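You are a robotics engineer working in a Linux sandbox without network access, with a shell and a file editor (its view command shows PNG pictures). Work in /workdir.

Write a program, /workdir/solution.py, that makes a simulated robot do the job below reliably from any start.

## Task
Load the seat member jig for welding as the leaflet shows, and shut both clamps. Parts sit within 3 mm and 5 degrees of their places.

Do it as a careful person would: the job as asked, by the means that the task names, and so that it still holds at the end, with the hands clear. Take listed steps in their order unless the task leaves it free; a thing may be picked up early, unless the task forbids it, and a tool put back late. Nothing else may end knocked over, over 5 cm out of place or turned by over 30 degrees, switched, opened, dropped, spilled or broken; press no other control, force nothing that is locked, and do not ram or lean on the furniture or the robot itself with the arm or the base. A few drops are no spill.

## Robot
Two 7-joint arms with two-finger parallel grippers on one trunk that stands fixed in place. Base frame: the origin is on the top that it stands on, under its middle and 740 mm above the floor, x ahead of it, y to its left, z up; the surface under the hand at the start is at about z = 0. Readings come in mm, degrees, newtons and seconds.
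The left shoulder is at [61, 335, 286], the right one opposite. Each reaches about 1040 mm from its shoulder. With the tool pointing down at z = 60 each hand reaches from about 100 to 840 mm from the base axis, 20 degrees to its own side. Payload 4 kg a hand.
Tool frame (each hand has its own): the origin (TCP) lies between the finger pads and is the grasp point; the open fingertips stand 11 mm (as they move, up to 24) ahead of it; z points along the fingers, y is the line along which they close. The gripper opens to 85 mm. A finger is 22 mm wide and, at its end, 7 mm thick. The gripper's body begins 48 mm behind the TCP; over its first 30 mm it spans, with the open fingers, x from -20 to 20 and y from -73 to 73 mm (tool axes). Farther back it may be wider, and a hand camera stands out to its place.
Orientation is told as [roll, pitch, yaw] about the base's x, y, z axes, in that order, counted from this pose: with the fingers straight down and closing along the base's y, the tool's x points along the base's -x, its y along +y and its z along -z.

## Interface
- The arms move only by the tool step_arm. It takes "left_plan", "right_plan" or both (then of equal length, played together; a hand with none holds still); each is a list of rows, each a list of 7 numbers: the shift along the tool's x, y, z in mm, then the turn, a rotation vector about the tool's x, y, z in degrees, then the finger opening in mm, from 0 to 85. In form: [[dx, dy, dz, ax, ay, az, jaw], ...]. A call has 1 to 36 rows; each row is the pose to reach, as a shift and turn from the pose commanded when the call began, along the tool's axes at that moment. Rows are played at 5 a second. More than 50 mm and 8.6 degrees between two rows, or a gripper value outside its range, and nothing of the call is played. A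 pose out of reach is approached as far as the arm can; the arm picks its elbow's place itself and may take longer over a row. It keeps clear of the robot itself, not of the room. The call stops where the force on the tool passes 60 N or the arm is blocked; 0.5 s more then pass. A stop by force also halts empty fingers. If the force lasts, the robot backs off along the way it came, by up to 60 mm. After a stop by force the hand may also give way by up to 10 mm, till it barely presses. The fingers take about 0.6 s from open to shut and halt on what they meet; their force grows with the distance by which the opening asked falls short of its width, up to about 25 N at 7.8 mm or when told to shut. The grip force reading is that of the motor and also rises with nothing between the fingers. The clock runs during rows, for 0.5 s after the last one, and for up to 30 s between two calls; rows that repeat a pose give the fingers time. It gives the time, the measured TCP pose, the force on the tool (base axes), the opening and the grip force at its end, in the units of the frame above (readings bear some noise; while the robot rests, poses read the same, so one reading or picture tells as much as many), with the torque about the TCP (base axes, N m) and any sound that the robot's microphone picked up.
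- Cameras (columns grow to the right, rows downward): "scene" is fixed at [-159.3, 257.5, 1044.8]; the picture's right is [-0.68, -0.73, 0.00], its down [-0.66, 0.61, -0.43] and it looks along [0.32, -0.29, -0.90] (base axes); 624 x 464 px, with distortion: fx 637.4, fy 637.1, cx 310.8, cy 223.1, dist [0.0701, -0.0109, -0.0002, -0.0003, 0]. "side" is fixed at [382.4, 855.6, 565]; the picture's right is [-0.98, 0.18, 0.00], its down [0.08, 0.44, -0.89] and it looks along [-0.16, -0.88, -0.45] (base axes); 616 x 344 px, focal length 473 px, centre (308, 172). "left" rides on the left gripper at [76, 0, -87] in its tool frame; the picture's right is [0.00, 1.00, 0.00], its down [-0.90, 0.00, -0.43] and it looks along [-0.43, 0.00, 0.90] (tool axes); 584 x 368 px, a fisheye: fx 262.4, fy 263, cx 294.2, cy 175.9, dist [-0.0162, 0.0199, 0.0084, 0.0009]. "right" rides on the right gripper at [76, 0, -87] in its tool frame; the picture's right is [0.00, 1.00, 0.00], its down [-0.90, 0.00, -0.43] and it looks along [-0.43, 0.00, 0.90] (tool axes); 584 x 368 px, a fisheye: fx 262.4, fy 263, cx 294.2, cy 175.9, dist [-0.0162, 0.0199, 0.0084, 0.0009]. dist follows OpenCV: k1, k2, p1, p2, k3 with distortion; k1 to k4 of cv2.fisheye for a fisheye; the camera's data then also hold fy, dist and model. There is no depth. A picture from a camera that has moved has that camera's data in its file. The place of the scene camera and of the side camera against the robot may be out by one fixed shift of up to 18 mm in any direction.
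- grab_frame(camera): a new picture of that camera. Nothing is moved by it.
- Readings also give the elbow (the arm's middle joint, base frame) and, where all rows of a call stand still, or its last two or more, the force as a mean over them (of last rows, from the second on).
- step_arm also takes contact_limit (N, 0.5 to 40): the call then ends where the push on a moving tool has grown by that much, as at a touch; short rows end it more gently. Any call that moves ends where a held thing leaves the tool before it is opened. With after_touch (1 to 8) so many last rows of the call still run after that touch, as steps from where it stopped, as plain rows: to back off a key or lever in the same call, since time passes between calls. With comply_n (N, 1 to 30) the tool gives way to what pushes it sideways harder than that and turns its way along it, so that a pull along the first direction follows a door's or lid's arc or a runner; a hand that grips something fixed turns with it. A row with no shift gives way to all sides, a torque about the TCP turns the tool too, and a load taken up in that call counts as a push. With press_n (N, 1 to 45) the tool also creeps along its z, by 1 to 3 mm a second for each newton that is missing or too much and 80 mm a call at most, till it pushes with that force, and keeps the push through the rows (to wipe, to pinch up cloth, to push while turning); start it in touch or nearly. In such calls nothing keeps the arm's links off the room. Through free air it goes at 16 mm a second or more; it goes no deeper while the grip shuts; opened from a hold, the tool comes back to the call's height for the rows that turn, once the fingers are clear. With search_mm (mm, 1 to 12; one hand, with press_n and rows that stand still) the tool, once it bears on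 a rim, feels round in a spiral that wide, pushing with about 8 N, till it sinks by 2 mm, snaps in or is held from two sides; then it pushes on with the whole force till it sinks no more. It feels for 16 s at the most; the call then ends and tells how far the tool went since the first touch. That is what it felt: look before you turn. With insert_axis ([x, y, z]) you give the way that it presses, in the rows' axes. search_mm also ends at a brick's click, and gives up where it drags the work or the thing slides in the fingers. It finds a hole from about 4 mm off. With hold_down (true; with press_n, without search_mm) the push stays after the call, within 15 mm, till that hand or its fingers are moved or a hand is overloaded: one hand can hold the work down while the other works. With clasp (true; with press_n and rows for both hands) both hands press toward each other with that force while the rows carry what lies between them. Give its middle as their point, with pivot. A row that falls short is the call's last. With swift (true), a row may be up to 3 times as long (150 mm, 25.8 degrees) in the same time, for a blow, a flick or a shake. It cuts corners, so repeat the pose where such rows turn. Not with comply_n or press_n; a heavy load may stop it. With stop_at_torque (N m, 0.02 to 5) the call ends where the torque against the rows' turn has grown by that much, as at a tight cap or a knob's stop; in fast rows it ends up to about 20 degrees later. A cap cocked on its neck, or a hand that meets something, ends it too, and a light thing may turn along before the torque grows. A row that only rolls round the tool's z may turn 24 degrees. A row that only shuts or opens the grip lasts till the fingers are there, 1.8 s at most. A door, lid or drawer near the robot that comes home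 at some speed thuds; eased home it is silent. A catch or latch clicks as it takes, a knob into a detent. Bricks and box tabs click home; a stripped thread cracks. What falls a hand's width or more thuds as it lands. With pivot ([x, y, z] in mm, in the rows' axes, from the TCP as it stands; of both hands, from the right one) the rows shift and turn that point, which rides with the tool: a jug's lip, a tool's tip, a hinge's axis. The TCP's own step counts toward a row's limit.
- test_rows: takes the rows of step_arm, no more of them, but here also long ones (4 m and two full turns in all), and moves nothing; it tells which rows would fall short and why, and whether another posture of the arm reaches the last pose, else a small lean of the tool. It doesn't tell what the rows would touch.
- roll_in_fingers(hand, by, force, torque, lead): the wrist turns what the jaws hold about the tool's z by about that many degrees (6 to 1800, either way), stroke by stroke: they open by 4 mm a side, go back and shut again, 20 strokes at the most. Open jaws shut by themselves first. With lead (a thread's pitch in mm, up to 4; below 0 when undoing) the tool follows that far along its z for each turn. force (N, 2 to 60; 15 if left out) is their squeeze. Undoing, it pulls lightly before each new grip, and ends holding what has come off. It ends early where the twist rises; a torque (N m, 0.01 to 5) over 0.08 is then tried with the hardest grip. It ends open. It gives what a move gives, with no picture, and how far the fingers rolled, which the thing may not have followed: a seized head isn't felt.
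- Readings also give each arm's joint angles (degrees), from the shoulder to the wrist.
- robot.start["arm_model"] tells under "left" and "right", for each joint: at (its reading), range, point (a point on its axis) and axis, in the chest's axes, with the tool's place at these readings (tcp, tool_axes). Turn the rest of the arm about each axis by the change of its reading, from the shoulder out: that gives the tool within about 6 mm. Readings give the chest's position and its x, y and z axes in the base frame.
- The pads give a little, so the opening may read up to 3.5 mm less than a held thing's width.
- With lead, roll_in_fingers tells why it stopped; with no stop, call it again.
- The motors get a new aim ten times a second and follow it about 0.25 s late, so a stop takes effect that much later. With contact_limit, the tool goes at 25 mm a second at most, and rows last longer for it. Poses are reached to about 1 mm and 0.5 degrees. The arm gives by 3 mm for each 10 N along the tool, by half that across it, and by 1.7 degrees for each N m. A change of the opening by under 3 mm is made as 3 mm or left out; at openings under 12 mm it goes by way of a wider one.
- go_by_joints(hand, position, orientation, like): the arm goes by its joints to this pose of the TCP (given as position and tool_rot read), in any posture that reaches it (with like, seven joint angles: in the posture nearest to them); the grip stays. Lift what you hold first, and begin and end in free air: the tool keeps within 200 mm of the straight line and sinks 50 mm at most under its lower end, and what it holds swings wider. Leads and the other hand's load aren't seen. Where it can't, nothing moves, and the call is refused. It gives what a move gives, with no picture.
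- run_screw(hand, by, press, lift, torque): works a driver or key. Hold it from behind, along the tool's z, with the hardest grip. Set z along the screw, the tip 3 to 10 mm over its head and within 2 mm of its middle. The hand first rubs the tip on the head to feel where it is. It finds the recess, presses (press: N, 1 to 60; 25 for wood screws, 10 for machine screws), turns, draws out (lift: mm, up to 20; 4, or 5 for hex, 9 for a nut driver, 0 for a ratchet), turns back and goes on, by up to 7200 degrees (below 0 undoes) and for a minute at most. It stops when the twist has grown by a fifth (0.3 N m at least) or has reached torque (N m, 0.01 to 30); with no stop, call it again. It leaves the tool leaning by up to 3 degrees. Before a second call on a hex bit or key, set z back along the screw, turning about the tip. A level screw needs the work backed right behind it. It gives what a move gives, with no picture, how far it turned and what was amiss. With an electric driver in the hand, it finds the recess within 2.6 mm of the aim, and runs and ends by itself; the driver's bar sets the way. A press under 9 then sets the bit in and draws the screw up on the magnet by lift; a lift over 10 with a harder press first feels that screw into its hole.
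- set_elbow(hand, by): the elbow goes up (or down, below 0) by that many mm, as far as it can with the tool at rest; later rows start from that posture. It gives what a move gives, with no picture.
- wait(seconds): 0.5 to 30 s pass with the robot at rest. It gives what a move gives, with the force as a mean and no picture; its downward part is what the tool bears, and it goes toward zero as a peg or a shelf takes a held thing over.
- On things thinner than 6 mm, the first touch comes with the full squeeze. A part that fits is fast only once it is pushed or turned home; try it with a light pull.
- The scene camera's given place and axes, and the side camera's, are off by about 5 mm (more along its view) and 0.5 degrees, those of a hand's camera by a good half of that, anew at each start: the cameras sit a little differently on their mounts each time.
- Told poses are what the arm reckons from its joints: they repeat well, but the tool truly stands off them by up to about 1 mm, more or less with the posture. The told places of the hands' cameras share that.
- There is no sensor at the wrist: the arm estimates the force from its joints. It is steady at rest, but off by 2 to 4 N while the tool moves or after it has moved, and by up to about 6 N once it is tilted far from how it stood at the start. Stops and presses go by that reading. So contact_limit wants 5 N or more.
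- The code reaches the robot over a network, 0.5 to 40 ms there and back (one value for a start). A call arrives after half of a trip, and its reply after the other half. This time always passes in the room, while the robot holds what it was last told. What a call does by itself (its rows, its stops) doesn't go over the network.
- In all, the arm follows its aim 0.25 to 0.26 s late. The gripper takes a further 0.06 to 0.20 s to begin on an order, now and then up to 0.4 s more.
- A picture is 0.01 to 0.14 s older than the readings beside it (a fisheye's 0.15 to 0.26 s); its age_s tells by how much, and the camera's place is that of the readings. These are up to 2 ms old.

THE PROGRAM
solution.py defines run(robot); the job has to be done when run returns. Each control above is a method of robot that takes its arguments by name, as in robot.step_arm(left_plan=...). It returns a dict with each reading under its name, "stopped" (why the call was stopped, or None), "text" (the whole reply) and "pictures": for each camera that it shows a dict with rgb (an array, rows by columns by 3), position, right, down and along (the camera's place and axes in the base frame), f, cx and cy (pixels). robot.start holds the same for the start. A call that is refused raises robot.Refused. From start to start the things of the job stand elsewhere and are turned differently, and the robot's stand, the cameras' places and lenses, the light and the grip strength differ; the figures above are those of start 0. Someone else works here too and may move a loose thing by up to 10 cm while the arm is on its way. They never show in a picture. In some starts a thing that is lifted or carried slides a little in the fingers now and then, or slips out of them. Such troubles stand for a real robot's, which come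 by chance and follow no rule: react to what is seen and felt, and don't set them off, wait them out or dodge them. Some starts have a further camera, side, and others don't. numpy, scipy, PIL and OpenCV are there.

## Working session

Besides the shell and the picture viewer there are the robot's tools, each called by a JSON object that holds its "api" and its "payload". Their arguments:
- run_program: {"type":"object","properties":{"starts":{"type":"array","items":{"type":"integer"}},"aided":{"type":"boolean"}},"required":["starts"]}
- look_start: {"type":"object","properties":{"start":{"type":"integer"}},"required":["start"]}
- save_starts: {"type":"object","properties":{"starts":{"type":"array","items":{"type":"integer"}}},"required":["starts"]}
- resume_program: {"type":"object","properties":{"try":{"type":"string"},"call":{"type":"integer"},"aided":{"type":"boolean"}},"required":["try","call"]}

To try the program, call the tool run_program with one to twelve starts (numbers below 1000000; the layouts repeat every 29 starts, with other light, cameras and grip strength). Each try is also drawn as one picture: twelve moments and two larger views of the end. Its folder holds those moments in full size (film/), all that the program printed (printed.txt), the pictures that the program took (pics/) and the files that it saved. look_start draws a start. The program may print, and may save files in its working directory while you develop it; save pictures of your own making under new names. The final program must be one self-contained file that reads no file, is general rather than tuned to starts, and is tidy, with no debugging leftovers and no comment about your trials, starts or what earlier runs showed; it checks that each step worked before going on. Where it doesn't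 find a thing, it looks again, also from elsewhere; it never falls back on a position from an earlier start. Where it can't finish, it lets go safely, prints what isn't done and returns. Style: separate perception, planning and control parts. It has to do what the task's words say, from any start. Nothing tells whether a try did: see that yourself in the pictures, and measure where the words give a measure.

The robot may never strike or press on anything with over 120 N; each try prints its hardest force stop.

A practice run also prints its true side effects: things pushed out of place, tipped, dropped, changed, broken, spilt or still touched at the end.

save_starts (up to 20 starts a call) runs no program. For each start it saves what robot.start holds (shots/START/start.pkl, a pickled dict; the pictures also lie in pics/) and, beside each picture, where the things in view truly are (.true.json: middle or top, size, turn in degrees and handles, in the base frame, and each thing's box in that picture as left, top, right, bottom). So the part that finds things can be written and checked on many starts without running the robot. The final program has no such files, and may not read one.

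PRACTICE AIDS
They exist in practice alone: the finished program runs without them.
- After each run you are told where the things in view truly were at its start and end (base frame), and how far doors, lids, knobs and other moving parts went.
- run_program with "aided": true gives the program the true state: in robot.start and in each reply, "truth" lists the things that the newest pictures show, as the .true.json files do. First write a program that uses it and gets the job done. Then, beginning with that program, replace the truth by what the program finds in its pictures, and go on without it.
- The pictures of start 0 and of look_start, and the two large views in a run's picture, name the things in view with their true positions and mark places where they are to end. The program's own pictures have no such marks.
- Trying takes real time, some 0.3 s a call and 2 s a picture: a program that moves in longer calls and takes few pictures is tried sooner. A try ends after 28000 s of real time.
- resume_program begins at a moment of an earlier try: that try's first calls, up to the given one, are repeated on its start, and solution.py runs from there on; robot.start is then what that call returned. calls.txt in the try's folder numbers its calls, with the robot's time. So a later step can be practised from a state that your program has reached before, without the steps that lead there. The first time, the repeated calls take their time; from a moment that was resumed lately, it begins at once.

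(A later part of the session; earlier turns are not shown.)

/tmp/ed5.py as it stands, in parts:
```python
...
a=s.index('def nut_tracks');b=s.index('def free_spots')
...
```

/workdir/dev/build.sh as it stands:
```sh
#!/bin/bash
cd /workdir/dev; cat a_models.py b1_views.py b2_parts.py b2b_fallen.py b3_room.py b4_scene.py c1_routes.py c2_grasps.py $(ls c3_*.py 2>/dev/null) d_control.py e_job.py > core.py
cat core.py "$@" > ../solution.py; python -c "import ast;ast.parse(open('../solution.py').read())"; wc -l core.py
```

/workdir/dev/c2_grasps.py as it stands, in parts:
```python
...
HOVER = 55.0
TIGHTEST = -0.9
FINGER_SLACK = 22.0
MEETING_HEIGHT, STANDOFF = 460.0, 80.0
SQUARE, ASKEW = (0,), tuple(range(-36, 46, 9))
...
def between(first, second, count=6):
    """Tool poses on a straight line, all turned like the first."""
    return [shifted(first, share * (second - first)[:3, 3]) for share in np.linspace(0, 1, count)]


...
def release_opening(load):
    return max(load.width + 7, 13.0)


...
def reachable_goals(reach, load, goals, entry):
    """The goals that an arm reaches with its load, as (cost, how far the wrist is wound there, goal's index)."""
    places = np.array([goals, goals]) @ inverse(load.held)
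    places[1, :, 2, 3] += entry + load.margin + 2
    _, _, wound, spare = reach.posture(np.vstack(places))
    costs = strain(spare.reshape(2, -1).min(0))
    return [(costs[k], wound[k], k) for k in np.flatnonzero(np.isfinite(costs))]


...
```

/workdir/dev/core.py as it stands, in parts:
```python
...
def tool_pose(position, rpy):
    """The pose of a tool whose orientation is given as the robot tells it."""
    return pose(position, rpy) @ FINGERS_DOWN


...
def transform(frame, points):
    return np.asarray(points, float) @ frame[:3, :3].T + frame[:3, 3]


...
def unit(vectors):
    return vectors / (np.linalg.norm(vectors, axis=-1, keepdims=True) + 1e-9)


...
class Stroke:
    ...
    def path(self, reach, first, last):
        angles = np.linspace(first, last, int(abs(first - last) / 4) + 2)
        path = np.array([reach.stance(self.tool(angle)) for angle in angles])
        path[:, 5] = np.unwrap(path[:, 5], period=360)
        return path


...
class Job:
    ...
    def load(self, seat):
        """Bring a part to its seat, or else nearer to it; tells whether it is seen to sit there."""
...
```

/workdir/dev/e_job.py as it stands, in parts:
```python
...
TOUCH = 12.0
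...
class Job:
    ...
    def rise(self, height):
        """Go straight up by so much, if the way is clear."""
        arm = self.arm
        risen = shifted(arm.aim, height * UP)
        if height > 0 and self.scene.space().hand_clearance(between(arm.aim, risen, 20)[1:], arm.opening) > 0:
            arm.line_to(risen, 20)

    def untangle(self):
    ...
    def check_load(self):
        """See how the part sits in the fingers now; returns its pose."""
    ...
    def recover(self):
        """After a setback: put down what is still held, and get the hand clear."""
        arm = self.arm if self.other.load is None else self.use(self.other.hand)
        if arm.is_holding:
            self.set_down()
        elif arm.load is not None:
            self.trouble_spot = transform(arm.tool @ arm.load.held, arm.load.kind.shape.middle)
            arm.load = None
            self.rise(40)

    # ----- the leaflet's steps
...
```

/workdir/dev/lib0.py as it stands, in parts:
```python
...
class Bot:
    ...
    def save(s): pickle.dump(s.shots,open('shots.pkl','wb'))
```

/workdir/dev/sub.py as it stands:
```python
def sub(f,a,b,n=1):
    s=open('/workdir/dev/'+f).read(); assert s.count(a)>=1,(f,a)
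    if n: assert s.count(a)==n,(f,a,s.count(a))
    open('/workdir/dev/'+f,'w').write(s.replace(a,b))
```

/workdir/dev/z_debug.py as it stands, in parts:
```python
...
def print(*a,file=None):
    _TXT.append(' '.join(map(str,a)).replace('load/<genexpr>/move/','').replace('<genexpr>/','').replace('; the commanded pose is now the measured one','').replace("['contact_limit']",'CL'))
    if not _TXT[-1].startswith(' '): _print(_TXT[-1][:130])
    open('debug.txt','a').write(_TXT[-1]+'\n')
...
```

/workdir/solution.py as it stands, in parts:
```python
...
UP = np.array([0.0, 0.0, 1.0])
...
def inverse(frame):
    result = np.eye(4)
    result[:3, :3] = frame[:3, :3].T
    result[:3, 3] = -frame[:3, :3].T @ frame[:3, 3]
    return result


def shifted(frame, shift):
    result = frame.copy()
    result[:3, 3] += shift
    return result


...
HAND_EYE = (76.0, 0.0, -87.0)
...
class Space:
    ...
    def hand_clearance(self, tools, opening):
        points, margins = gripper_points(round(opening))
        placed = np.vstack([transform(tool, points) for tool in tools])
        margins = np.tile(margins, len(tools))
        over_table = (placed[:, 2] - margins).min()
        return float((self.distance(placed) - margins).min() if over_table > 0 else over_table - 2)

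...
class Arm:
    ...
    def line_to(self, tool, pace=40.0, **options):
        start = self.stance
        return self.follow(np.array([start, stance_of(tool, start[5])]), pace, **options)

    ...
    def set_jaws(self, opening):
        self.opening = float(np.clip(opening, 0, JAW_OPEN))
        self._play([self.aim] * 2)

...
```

View /workdir/runs/039_start346/film.png

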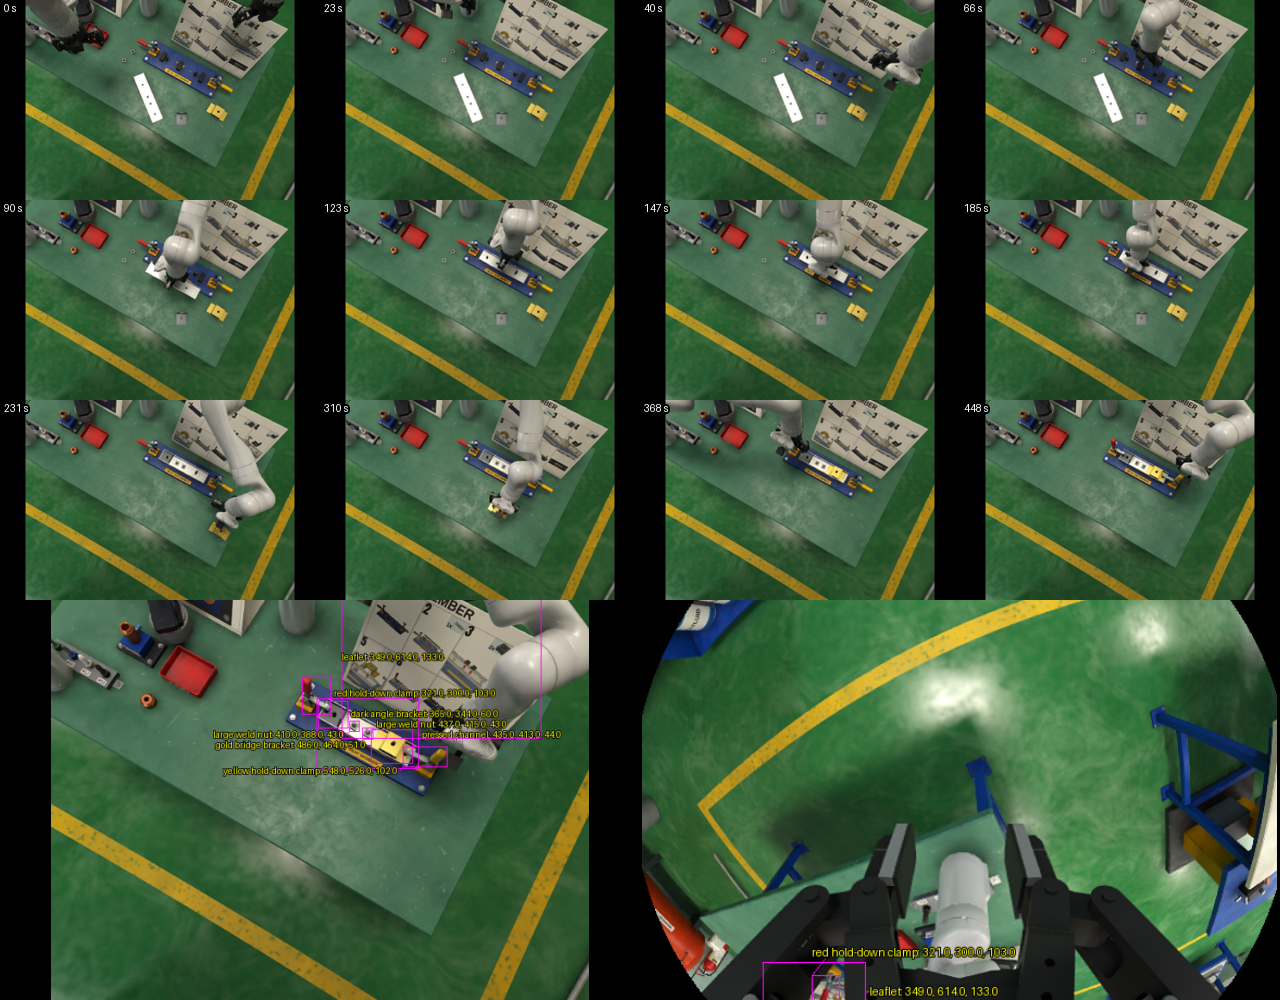

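```bash
cd /workdir/runs/039_start346 && cat printed.txt | cut -c1-200; python - <<'E'
from PIL import Image, ImageDraw
import json,glob,os
fs=sorted(glob.glob('pics/*_left.png'))
print([os.path.basename(f)[:3] for f in fs])
sel=[f for f in fs if 196<=int(os.path.basename(f)[:3])<=246]
W,H=584,368
im=Image.new('RGB',(W*3,H*((len(sel)+2)//3)))
for i,f in enumerate(sel):
    p=Image.open(f).convert('RGB');d=ImageDraw.Draw(p);d.text((5,5),os.path.basename(f),fill='yellow')
    j=json.load(open(f[:-3]+'json'));print(f,j.get('position'))
    im.paste(p,(W*(i%3),H*(i//3)))
im.save('/workdir/pics/a.png')
E
```

```text
the bridge bracket is no longer where it was
the bridge bracket has left the fingers
the left hand was stopped on its way: stopped in row 5 (left hand): the force on the tool passed its limit at 66 N (the readings are from after the stop); the commanded pose is now the measured one
the left hand was stopped on its way: stopped in row 3 (left hand): the held thing left the tool; the commanded pose is now the measured one
The jig is loaded and both clamps are shut.
['000', '002', '013', '019', '024', '029', '033', '038', '043', '048', '053', '061', '067', '077', '083', '086', '090', '099', '104', '113', '117', '122', '129', '134', '142', '147', '151', '158', '163', '170', '175', '177', '181', '188', '192', '196', '201', '208', '213', '220', '225', '233', '237', '246', '252', '257', '261', '267', '323']
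pics/196_left.png [681.5, 592.9, 298.6]
pics/201_left.png [634.9, 501.8, 159.6]
pics/208_left.png [751.6, 348.5, 159.4]
pics/213_left.png [797.8, 496.2, 228.2]
pics/220_left.png [810.3, 482.1, 185.8]
pics/225_left.png [820.2, 469.8, 133.7]
pics/233_left.png [515.5, 435.2, 208.7]
pics/237_left.png [518.5, 432.8, 193.9]
pics/246_left.png [526.4, 424.3, 216.9]
```

View /workdir/pics/a.png

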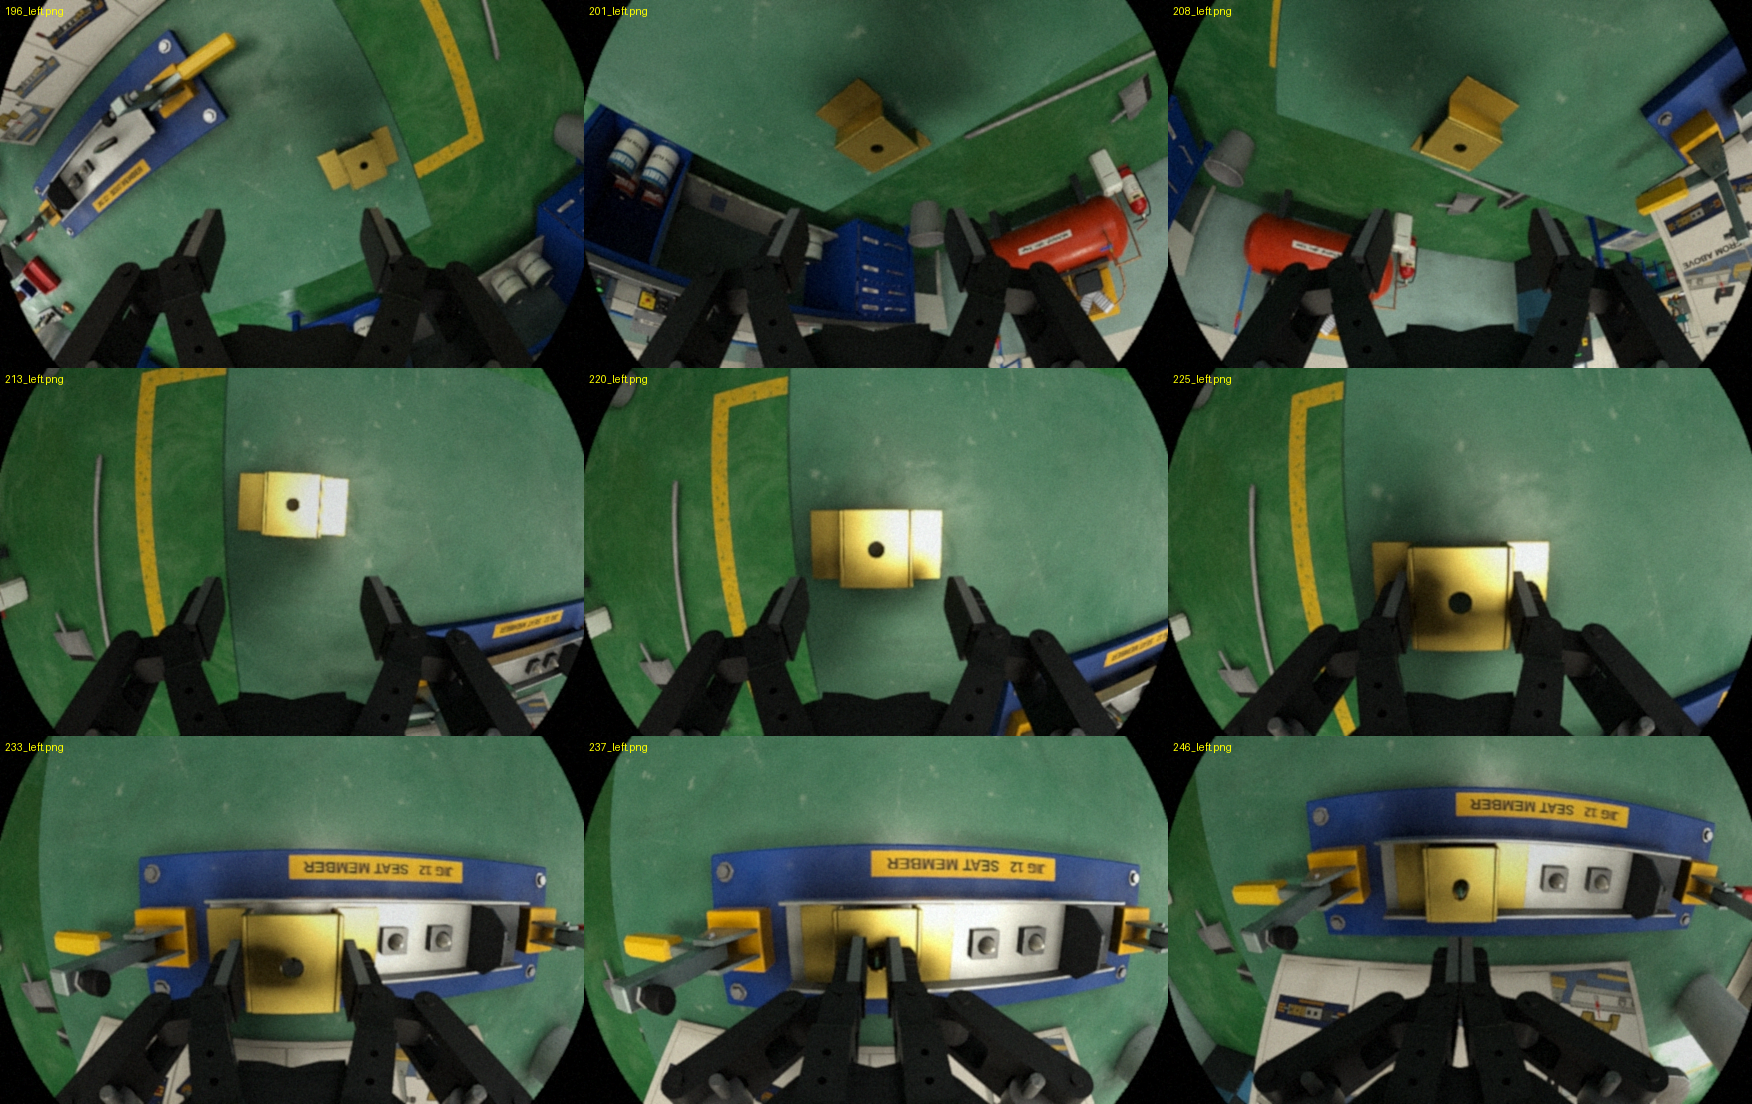

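```bash
cd /workdir && cat dev/z_inject.py; echo; cat > dev/sheet.py <<'E'
import sys,glob,os,json
from PIL import Image, ImageDraw
run=sys.argv[1];lo,hi=int(sys.argv[2]),int(sys.argv[3]);cols=int(sys.argv[4]) if len(sys.argv)>4 else 5
fs=[f for f in sorted(glob.glob(f'/workdir/runs/{run}/pics/*.png')) if lo<=int(os.path.basename(f)[:3])<=hi and 'scene' not in f and 'side' not in f]
W,H=1750//cols,int(1750//cols*368/584)
im=Image.new('RGB',(W*cols,H*((len(fs)+cols-1)//cols)))
for i,f in enumerate(fs):
    p=Image.open(f).convert('RGB').resize((W,H),Image.LANCZOS);ImageDraw.Draw(p).text((5,5),os.path.basename(f),fill='yellow')
    im.paste(p,(W*(i%cols),H*(i//cols)))
im.save('/workdir/pics/'+(sys.argv[5] if len(sys.argv)>5 else 'a')+'.png');print(len(fs))
E
ls runs/039_start340/pics/*.png | xargs -n1 basename | tr '\n' ' '; python dev/sheet.py 039_start340 120 260 5
```

```text
# ---- practice only: let go of a part near the jig, to exercise the recovery
_odl=Job.deliver;_INJ={}
def _dl(self,goal,entry):
    arm=self.arm;kind=arm.load.kind
    if 'rng' not in _INJ:
        st=self.body.robot.start;_INJ['rng']=rng=np.random.default_rng(int(abs(st['left_position'][0]*1000+st['right_position'][1]*77)))
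        _INJ['which']=set(rng.choice(5,2,replace=False,p=[.1,.25,.15,.25,.25]).tolist())
    rng=_INJ['rng'];k=len(self.scene.seated)
    if entry and k in _INJ['which']:
        _INJ['which'].discard(k)
        above=shifted(goal,(entry+arm.load.margin+2)*UP)@inverse(arm.load.held)
        route=next(routes(arm.reach,self.scene.space(),arm.stance,arm.reach.stance(above),arm.load.width,arm.load),None)
        if route is not None:
            fine=subdivide(route,4,2);d=np.linalg.norm(fine[:,:2]-fine[-1,:2],axis=1);want=rng.uniform(8,85)
            n=max(1,int(np.argmax(d<want)))
            if not arm.follow(fine[:n+1:4] if n>8 else fine[:n+1],25):
                arm.set_jaws(arm.load.width+22);arm.line_to(shifted(arm.aim,30*UP),20);arm.set_jaws(0)
                raise Setback(f'INJECTED drop of {kind.name} at {transform(inverse(self.scene.jig),arm.aim[:3,3]).round()}')
    return _odl(self,goal,entry)
Job.deliver=_dl

000_left.png 000_right.png 000_scene.png 000_side.png 001_scene.png 002_left.png 003_right.png 012_right.png 024_left.png 028_left.png 033_left.png 040_left.png 045_left.png 061_right.png 067_right.png 071_right.png 076_right.png 081_right.png 086_right.png 104_left.png 110_left.png 120_left.png 125_left.png 130_left.png 152_left.png 157_left.png 165_left.png 169_left.png 174_left.png 177_left.png 179_left.png 190_left.png 197_left.png 201_left.png 207_left.png 214_left.png 228_right.png 233_right.png 241_right.png 245_right.png 249_right.png 264_left.png 269_left.png 275_left.png 279_left.png 284_left.png 296_right.png 301_right.png 309_right.png 314_right.png 318_right.png 331_left.png 336_left.png 344_left.png 348_left.png 352_left.png 357_left.png 363_left.png 389_right.png 408_right.png 20
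```

View /workdir/pics/a.png

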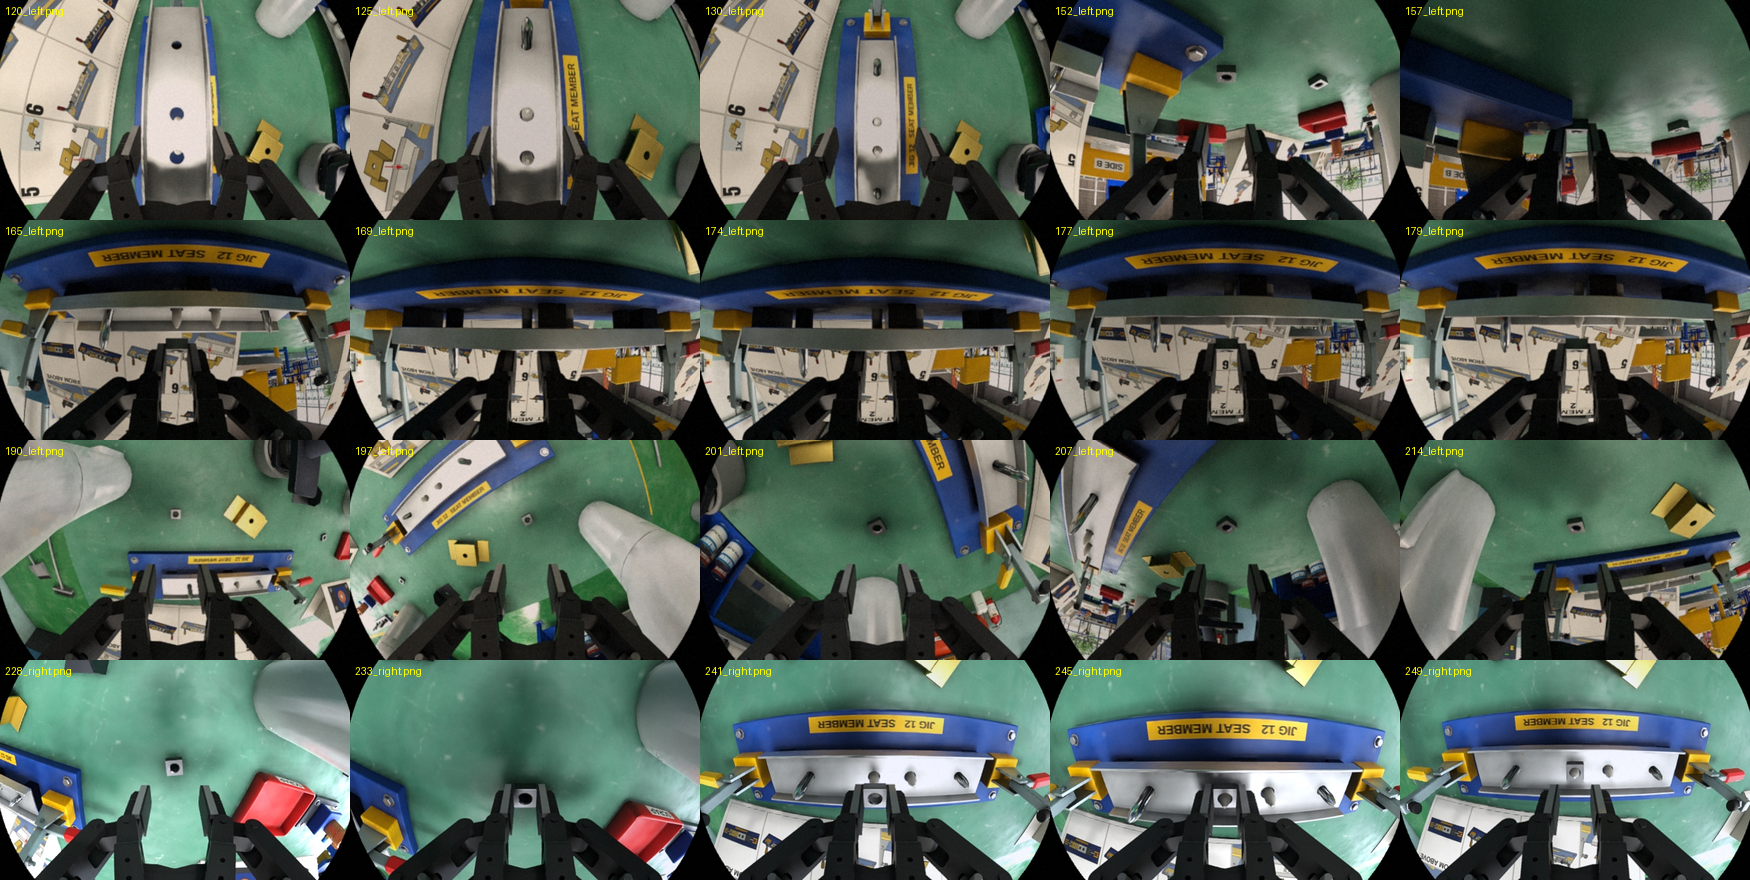

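```bash
cd /workdir && python - <<'E'
import glob,re,numpy as np
rows=[]
for f in sorted(glob.glob('runs/0[23]*/debug.txt')):
    L=open(f).read().split('\n')
    for i,l in enumerate(L):
        m=re.match(r'\s+approach (.+?) entry (\d+) .*?gap \S+ \[(.*?)\] \[(.*?)\]',l)
        if m and int(m[2])>0:
            a=np.array(m[4].split(),float);tilt=np.degrees(np.arccos(np.cos(np.radians(a[0]))*np.cos(np.radians(a[1]))))
            j=i+1;ev=[];rub=0
            while j<len(L) and not L[j].lstrip().startswith('approach'):
                if L[j] and not L[j].startswith(' '): ev.append(L[j][:45])
                rub+='rub' in L[j]
                j+=1
            if tilt>20: rows.append((m[1],round(tilt),f.split('/')[1],rub,[e for e in ev if not e.startswith(('The jig','cpu'))][:2]))
for r in sorted(rows): print(r)
E
```

```text
('angle bracket', 24, '020_start0', 0, [])
('angle bracket', 24, '027_start103', 0, [])
('angle bracket', 36, '022_start203', 0, [])
('angle bracket', 42, '022_start209', 0, ["the angle bracket doesn't go down to its plac"])
('angle bracket', 42, '038_start325', 0, [])
('bridge bracket', 24, '029_start120', 0, [])
('bridge bracket', 24, '038_start323', 0, [])
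('bridge bracket', 30, '022_start207', 0, [])
('bridge bracket', 42, '022_start205', 1, [])
('bridge bracket', 42, '032_start321', 0, [])
('bridge bracket', 54, '027_start105', 0, ['lifting the bridge bracket was stopped'])
('bridge bracket', 54, '027_start105', 3, [])
('channel', 24, '029_start124', 0, [])
('channel', 24, '030_start300', 0, [])
('channel', 30, '020_start108', 0, [])
('channel', 36, '021_start108', 0, [])
('channel', 36, '027_start108', 0, [])
('channel', 36, '033_start137', 0, ['the channel has shifted too far in the finger'])
('weld nut', 24, '026_start109', 0, [])
('weld nut', 24, '027_start112', 0, [])
('weld nut', 24, '032_start315', 0, [])
('weld nut', 24, '034_start139', 0, [])
('weld nut', 24, '034_start141', 0, ['lifting the weld nut was stopped'])
('weld nut', 24, '035_start141', 0, [])
('weld nut', 30, '020_start107', 0, ['INJECTED drop of weld nut at [-56. -16. 135.]'])
('weld nut', 30, '021_start107', 0, ['INJECTED drop of weld nut at [-57. -16. 128.]'])
('weld nut', 30, '027_start107', 0, ['INJECTED drop of weld nut at [-57. -16. 129.]'])
('weld nut', 30, '030_start310', 0, [])
('weld nut', 30, '033_start136', 0, [])
('weld nut', 30, '033_start137', 0, ['INJECTED drop of weld nut at [-83. -25. 162.]'])
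('weld nut', 36, '020_start108', 0, ['INJECTED drop of weld nut at [-54. -19. 173.]'])
('weld nut', 36, '021_start108', 0, ['INJECTED drop of weld nut at [-54. -19. 173.]'])
('weld nut', 36, '027_start108', 0, ['INJECTED drop of weld nut at [-54. -19. 172.]'])
('weld nut', 36, '027_start111', 0, [])
('weld nut', 36, '034_start140', 0, [])
('weld nut', 36, '035_start140', 0, [])
('weld nut', 36, '036_start140', 0, ['INJECTED drop of weld nut at [-65.  -3. 121.]'])
('weld nut', 36, '037_start140', 0, [])
('weld nut', 36, '037_start140', 0, ['practice ends here', '<run_path>.Impasse: practice ends here'])
('weld nut', 42, '025_start111', 0, ["the weld nut doesn't go down to its place"])
('weld nut', 42, '035_start140', 0, ['INJECTED drop of weld nut at [-23. -24. 120.]'])
('weld nut', 42, '035_start142', 0, ['practice ends here', '<run_path>.Impasse: practice ends here'])
('weld nut', 42, '036_start140', 0, ['practice ends here', '<run_path>.Impasse: practice ends here'])
('weld nut', 42, '036_start140', 0, ['the weld nut has shifted too far in the finge'])
('weld nut', 48, '021_start107', 2, ["the weld nut doesn't go down to its place", 'the left hand was stopped on its way: stopped'])
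('weld nut', 48, '030_start309', 0, ['the weld nut has shifted too far in the finge'])
('weld nut', 54, '021_start110', 0, [])
('weld nut', 54, '032_start322', 0, ['the left hand was stopped on its way: stopped'])
('weld nut', 54, '034_start141', 0, ['INJECTED drop of weld nut at [-15. -12. 119.]'])
('weld nut', 54, '034_start141', 0, ["the weld nut doesn't go down to its place"])
('weld nut', 54, '035_start141', 0, ['practice ends here', '<run_path>.Impasse: practice ends here'])
('weld nut', 54, '035_start143', 0, ['INJECTED drop of weld nut at [-24. -29. 118.]'])
('weld nut', 54, '037_start146', 0, ['practice ends here', '<run_path>.Impasse: practice ends here'])
```

```bash
cd /workdir && python dev/sheet.py 039_start344 95 290 7 a; python dev/sheet.py 039_start343 150 260 7 b
```

```text
30
17
```

View /workdir/pics/a.png

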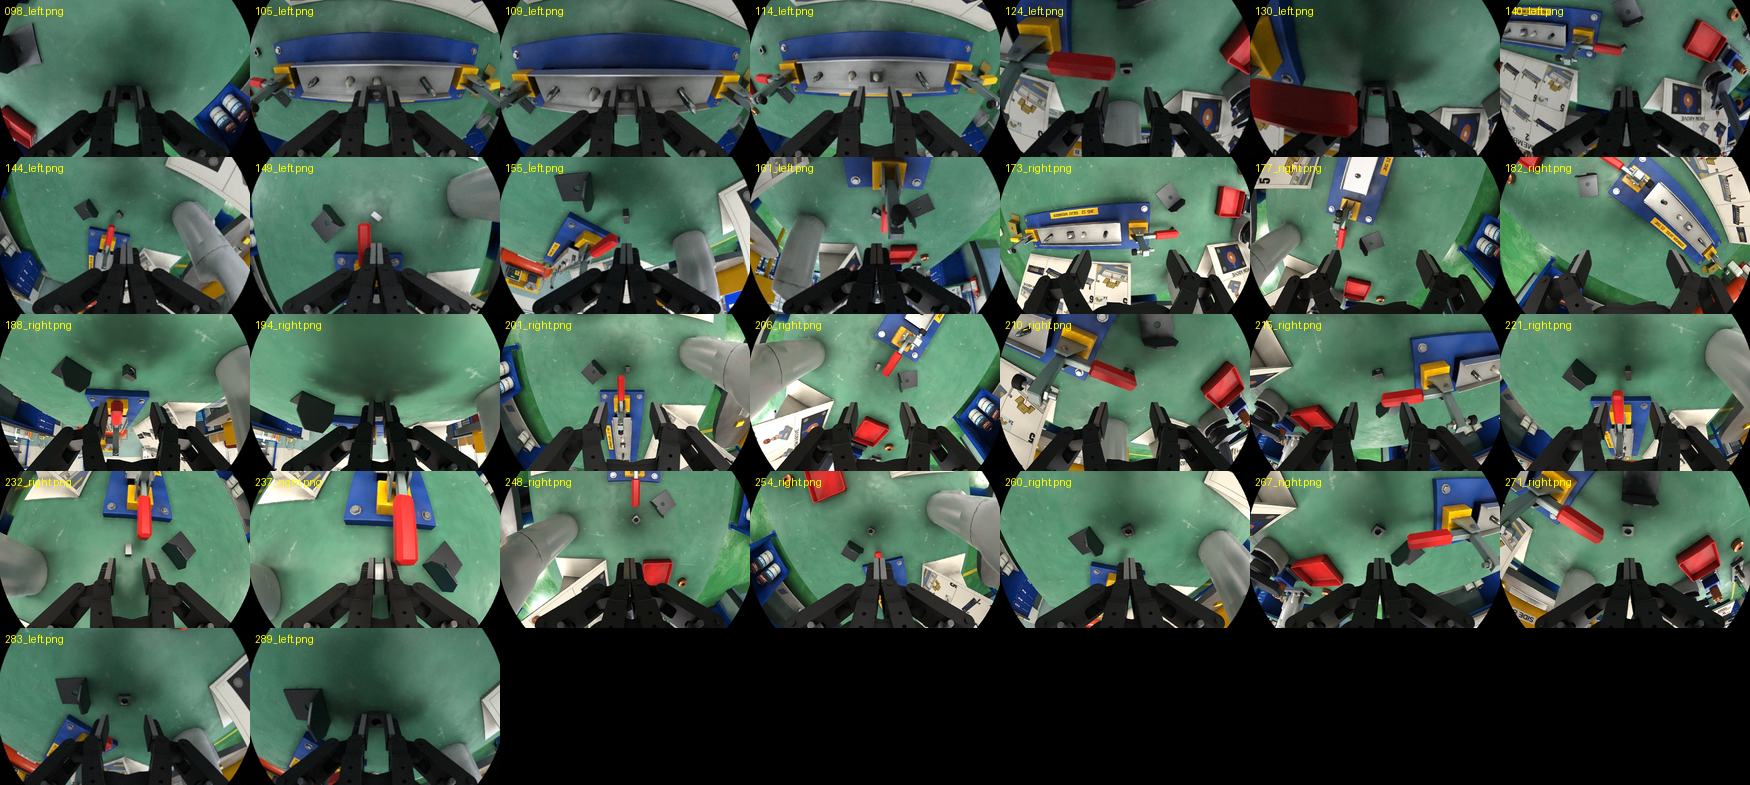

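```bash
cd /workdir && python - <<'E'
import glob,re,numpy as np,sys
sys.path.insert(0,'.');import final_v3 as S
rows=[]
for f in sorted(glob.glob('runs/0[23]*/debug.txt')):
    L=open(f).read().split('\n')
    for i,l in enumerate(L):
        m=re.match(r'\s+approach (.+?) entry (\d+) .*?gap \S+ \[(.*?)\] \[(.*?)\]',l)
        if m and int(m[2])>0:
            a=np.array(m[4].split(),float);T=S.tool_pose((0,0,0),a);tilt=np.degrees(np.arccos(-T[2,2]))
            el=np.degrees(np.arcsin(S.unit(S.transform(T,S.HAND_EYE)-S.transform(T,(0,0,20)))[2]))
            j=i+1;ev=[];rub=0
            while j<len(L) and not L[j].lstrip().startswith('approach'):
                if L[j] and not L[j].startswith(' '): ev.append(L[j][:45])
                rub+='rub' in L[j]
                j+=1
            ev=[e for e in ev if not e.startswith(('The jig','cpu','practice','<run'))]
            if tilt>28 and not any(e.startswith(('INJ','lifting')) for e in ev[:1]): rows.append((m[1][:7],round(el),round(tilt),f.split('/')[1],rub,ev[:1]))
for r in sorted(rows): print(*r)
E
```

```text
angle b 83 42 022_start209 0 ["the angle bracket doesn't go down to its plac"]
angle b 83 42 038_start325 0 []
angle b 89 36 022_start203 0 []
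bridge  1 54 027_start105 3 []
bridge  25 30 022_start207 0 []
bridge  83 42 022_start205 1 []
bridge  83 42 032_start321 0 []
channel 85 30 020_start108 0 []
channel 89 36 021_start108 0 []
channel 89 36 027_start108 0 []
channel 89 36 033_start137 0 ['the channel has shifted too far in the finger']
weld nu 1 54 034_start141 0 ["the weld nut doesn't go down to its place"]
weld nu 1 54 035_start141 0 ['Not done: loading the angle bracket, loading ']
weld nu 1 54 037_start146 0 ['Not done: loading the angle bracket, loading ']
weld nu 7 48 021_start107 2 ["the weld nut doesn't go down to its place"]
weld nu 7 48 030_start309 0 ['the weld nut has shifted too far in the finge']
weld nu 13 42 025_start111 0 ["the weld nut doesn't go down to its place"]
weld nu 13 42 035_start142 0 ['Not done: loading the angle bracket, loading ']
weld nu 13 42 036_start140 0 ['Not done: loading the angle bracket, loading ']
weld nu 13 42 036_start140 0 ['the weld nut has shifted too far in the finge']
weld nu 19 36 027_start111 0 []
weld nu 19 36 034_start140 0 []
weld nu 19 36 035_start140 0 []
weld nu 19 36 037_start140 0 []
weld nu 25 30 030_start310 0 []
weld nu 25 30 033_start136 0 []
weld nu 71 54 021_start110 0 []
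weld nu 71 54 032_start322 0 ['the left hand was stopped on its way: stopped']
weld nu 89 36 037_start140 0 ['Not done: loading the angle bracket, loading ']
```

```bash
cd /workdir && cp -r dev dev_bak15 && python - <<'E'
import sys;sys.path.insert(0,'dev')
from sub import sub
sub('c2_grasps.py','''    """The goals that an arm reaches with its load, as (cost, how far the wrist is wound there, goal's index)."""
    places =''','''    """The goals that an arm reaches with its load, as (cost, how far the wrist is wound there, goal's index).

    A part goes on its pins only in a hold in which the hand's camera looks down on it.
    """
    if entry and unit(transform(inverse(load.held), HAND_EYE) - load.kind.shape.middle)[2] < LOWEST_SIGHT:
        return []
    places =''',1)
sub('c2_grasps.py','''TIGHTEST = -0.9
''','''TIGHTEST = -0.9
LOWEST_SIGHT = np.sin(np.radians(16))
''',1)
sub('e_job.py','''        """Go straight up by so much, if the way is clear."""
        arm = self.arm
        risen = shifted(arm.aim, height * UP)
        if height > 0 and self.scene.space().hand_clearance(between(arm.aim, risen, 20)[1:], arm.opening) > 0:
            arm.line_to(risen, 20)
''','''        """Go straight up by so much, if the way is clear or no tighter than where the hand is."""
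        arm, space = self.arm, self.scene.space()
        way = between(arm.aim, shifted(arm.aim, height * UP), 20)
        needed = min(0.0, space.hand_clearance(way[:1], arm.opening) - 0.5)
        if height > 0 and space.hand_clearance(way[1:], arm.opening) > needed:
            arm.line_to(way[-1], 20)
''',1)
sub('e_job.py','''        """After a setback: put down what is still held, and get the hand clear."""''',
'''        """After a setback: put down what is still held, or open the fingers, which may have shut on a pin, and rise."""''',1)
sub('e_job.py','''            self.trouble_spot = transform(arm.tool @ arm.load.held, arm.load.kind.shape.middle)
            arm.load = None
''','''            self.trouble_spot = transform(arm.tool @ arm.load.held, arm.load.kind.shape.middle)
            arm.set_jaws(release_opening(arm.load))
            arm.load = None
''',1)
E
cat > dev/z_inject3.py <<'E'


# ---- practice only: let go of a part just over its pins and shut the fingers again
_olw=Job.lower;_INJ={}
def _lw(self,goal,entry):
    arm=self.arm;kind=arm.load.kind
    if 'rng' not in _INJ:
        st=self.body.robot.start;_INJ['rng']=rng=np.random.default_rng(int(abs(st['left_position'][0]*1000+st['right_position'][1]*77)))
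        _INJ['which']={4}|set(rng.choice(4,2,replace=False,p=[.15,.3,.3,.25]).tolist())
    rng=_INJ['rng'];k=len(self.scene.seated)
    if entry and k in _INJ['which']:
        _INJ['which'].discard(k);h=entry+rng.uniform(-8,5)
        arm.line_to(shifted(goal,h*UP)@inverse(arm.load.held),5,contact_limit=TOUCH)
        arm.set_jaws(arm.load.width+7);arm.set_jaws(0)
        print(f'INJECTED slip of {kind.name} at {h:.0f} of {entry:.0f}; width now {arm.width}')
        self.check_load()
    return _olw(self,goal,entry)
Job.lower=_lw
E
dev/build.sh && awk 'length>120' solution.py; dev/build.sh z_debug.py z_inject3.py
```

```text
2633 core.py
2633 core.py
```

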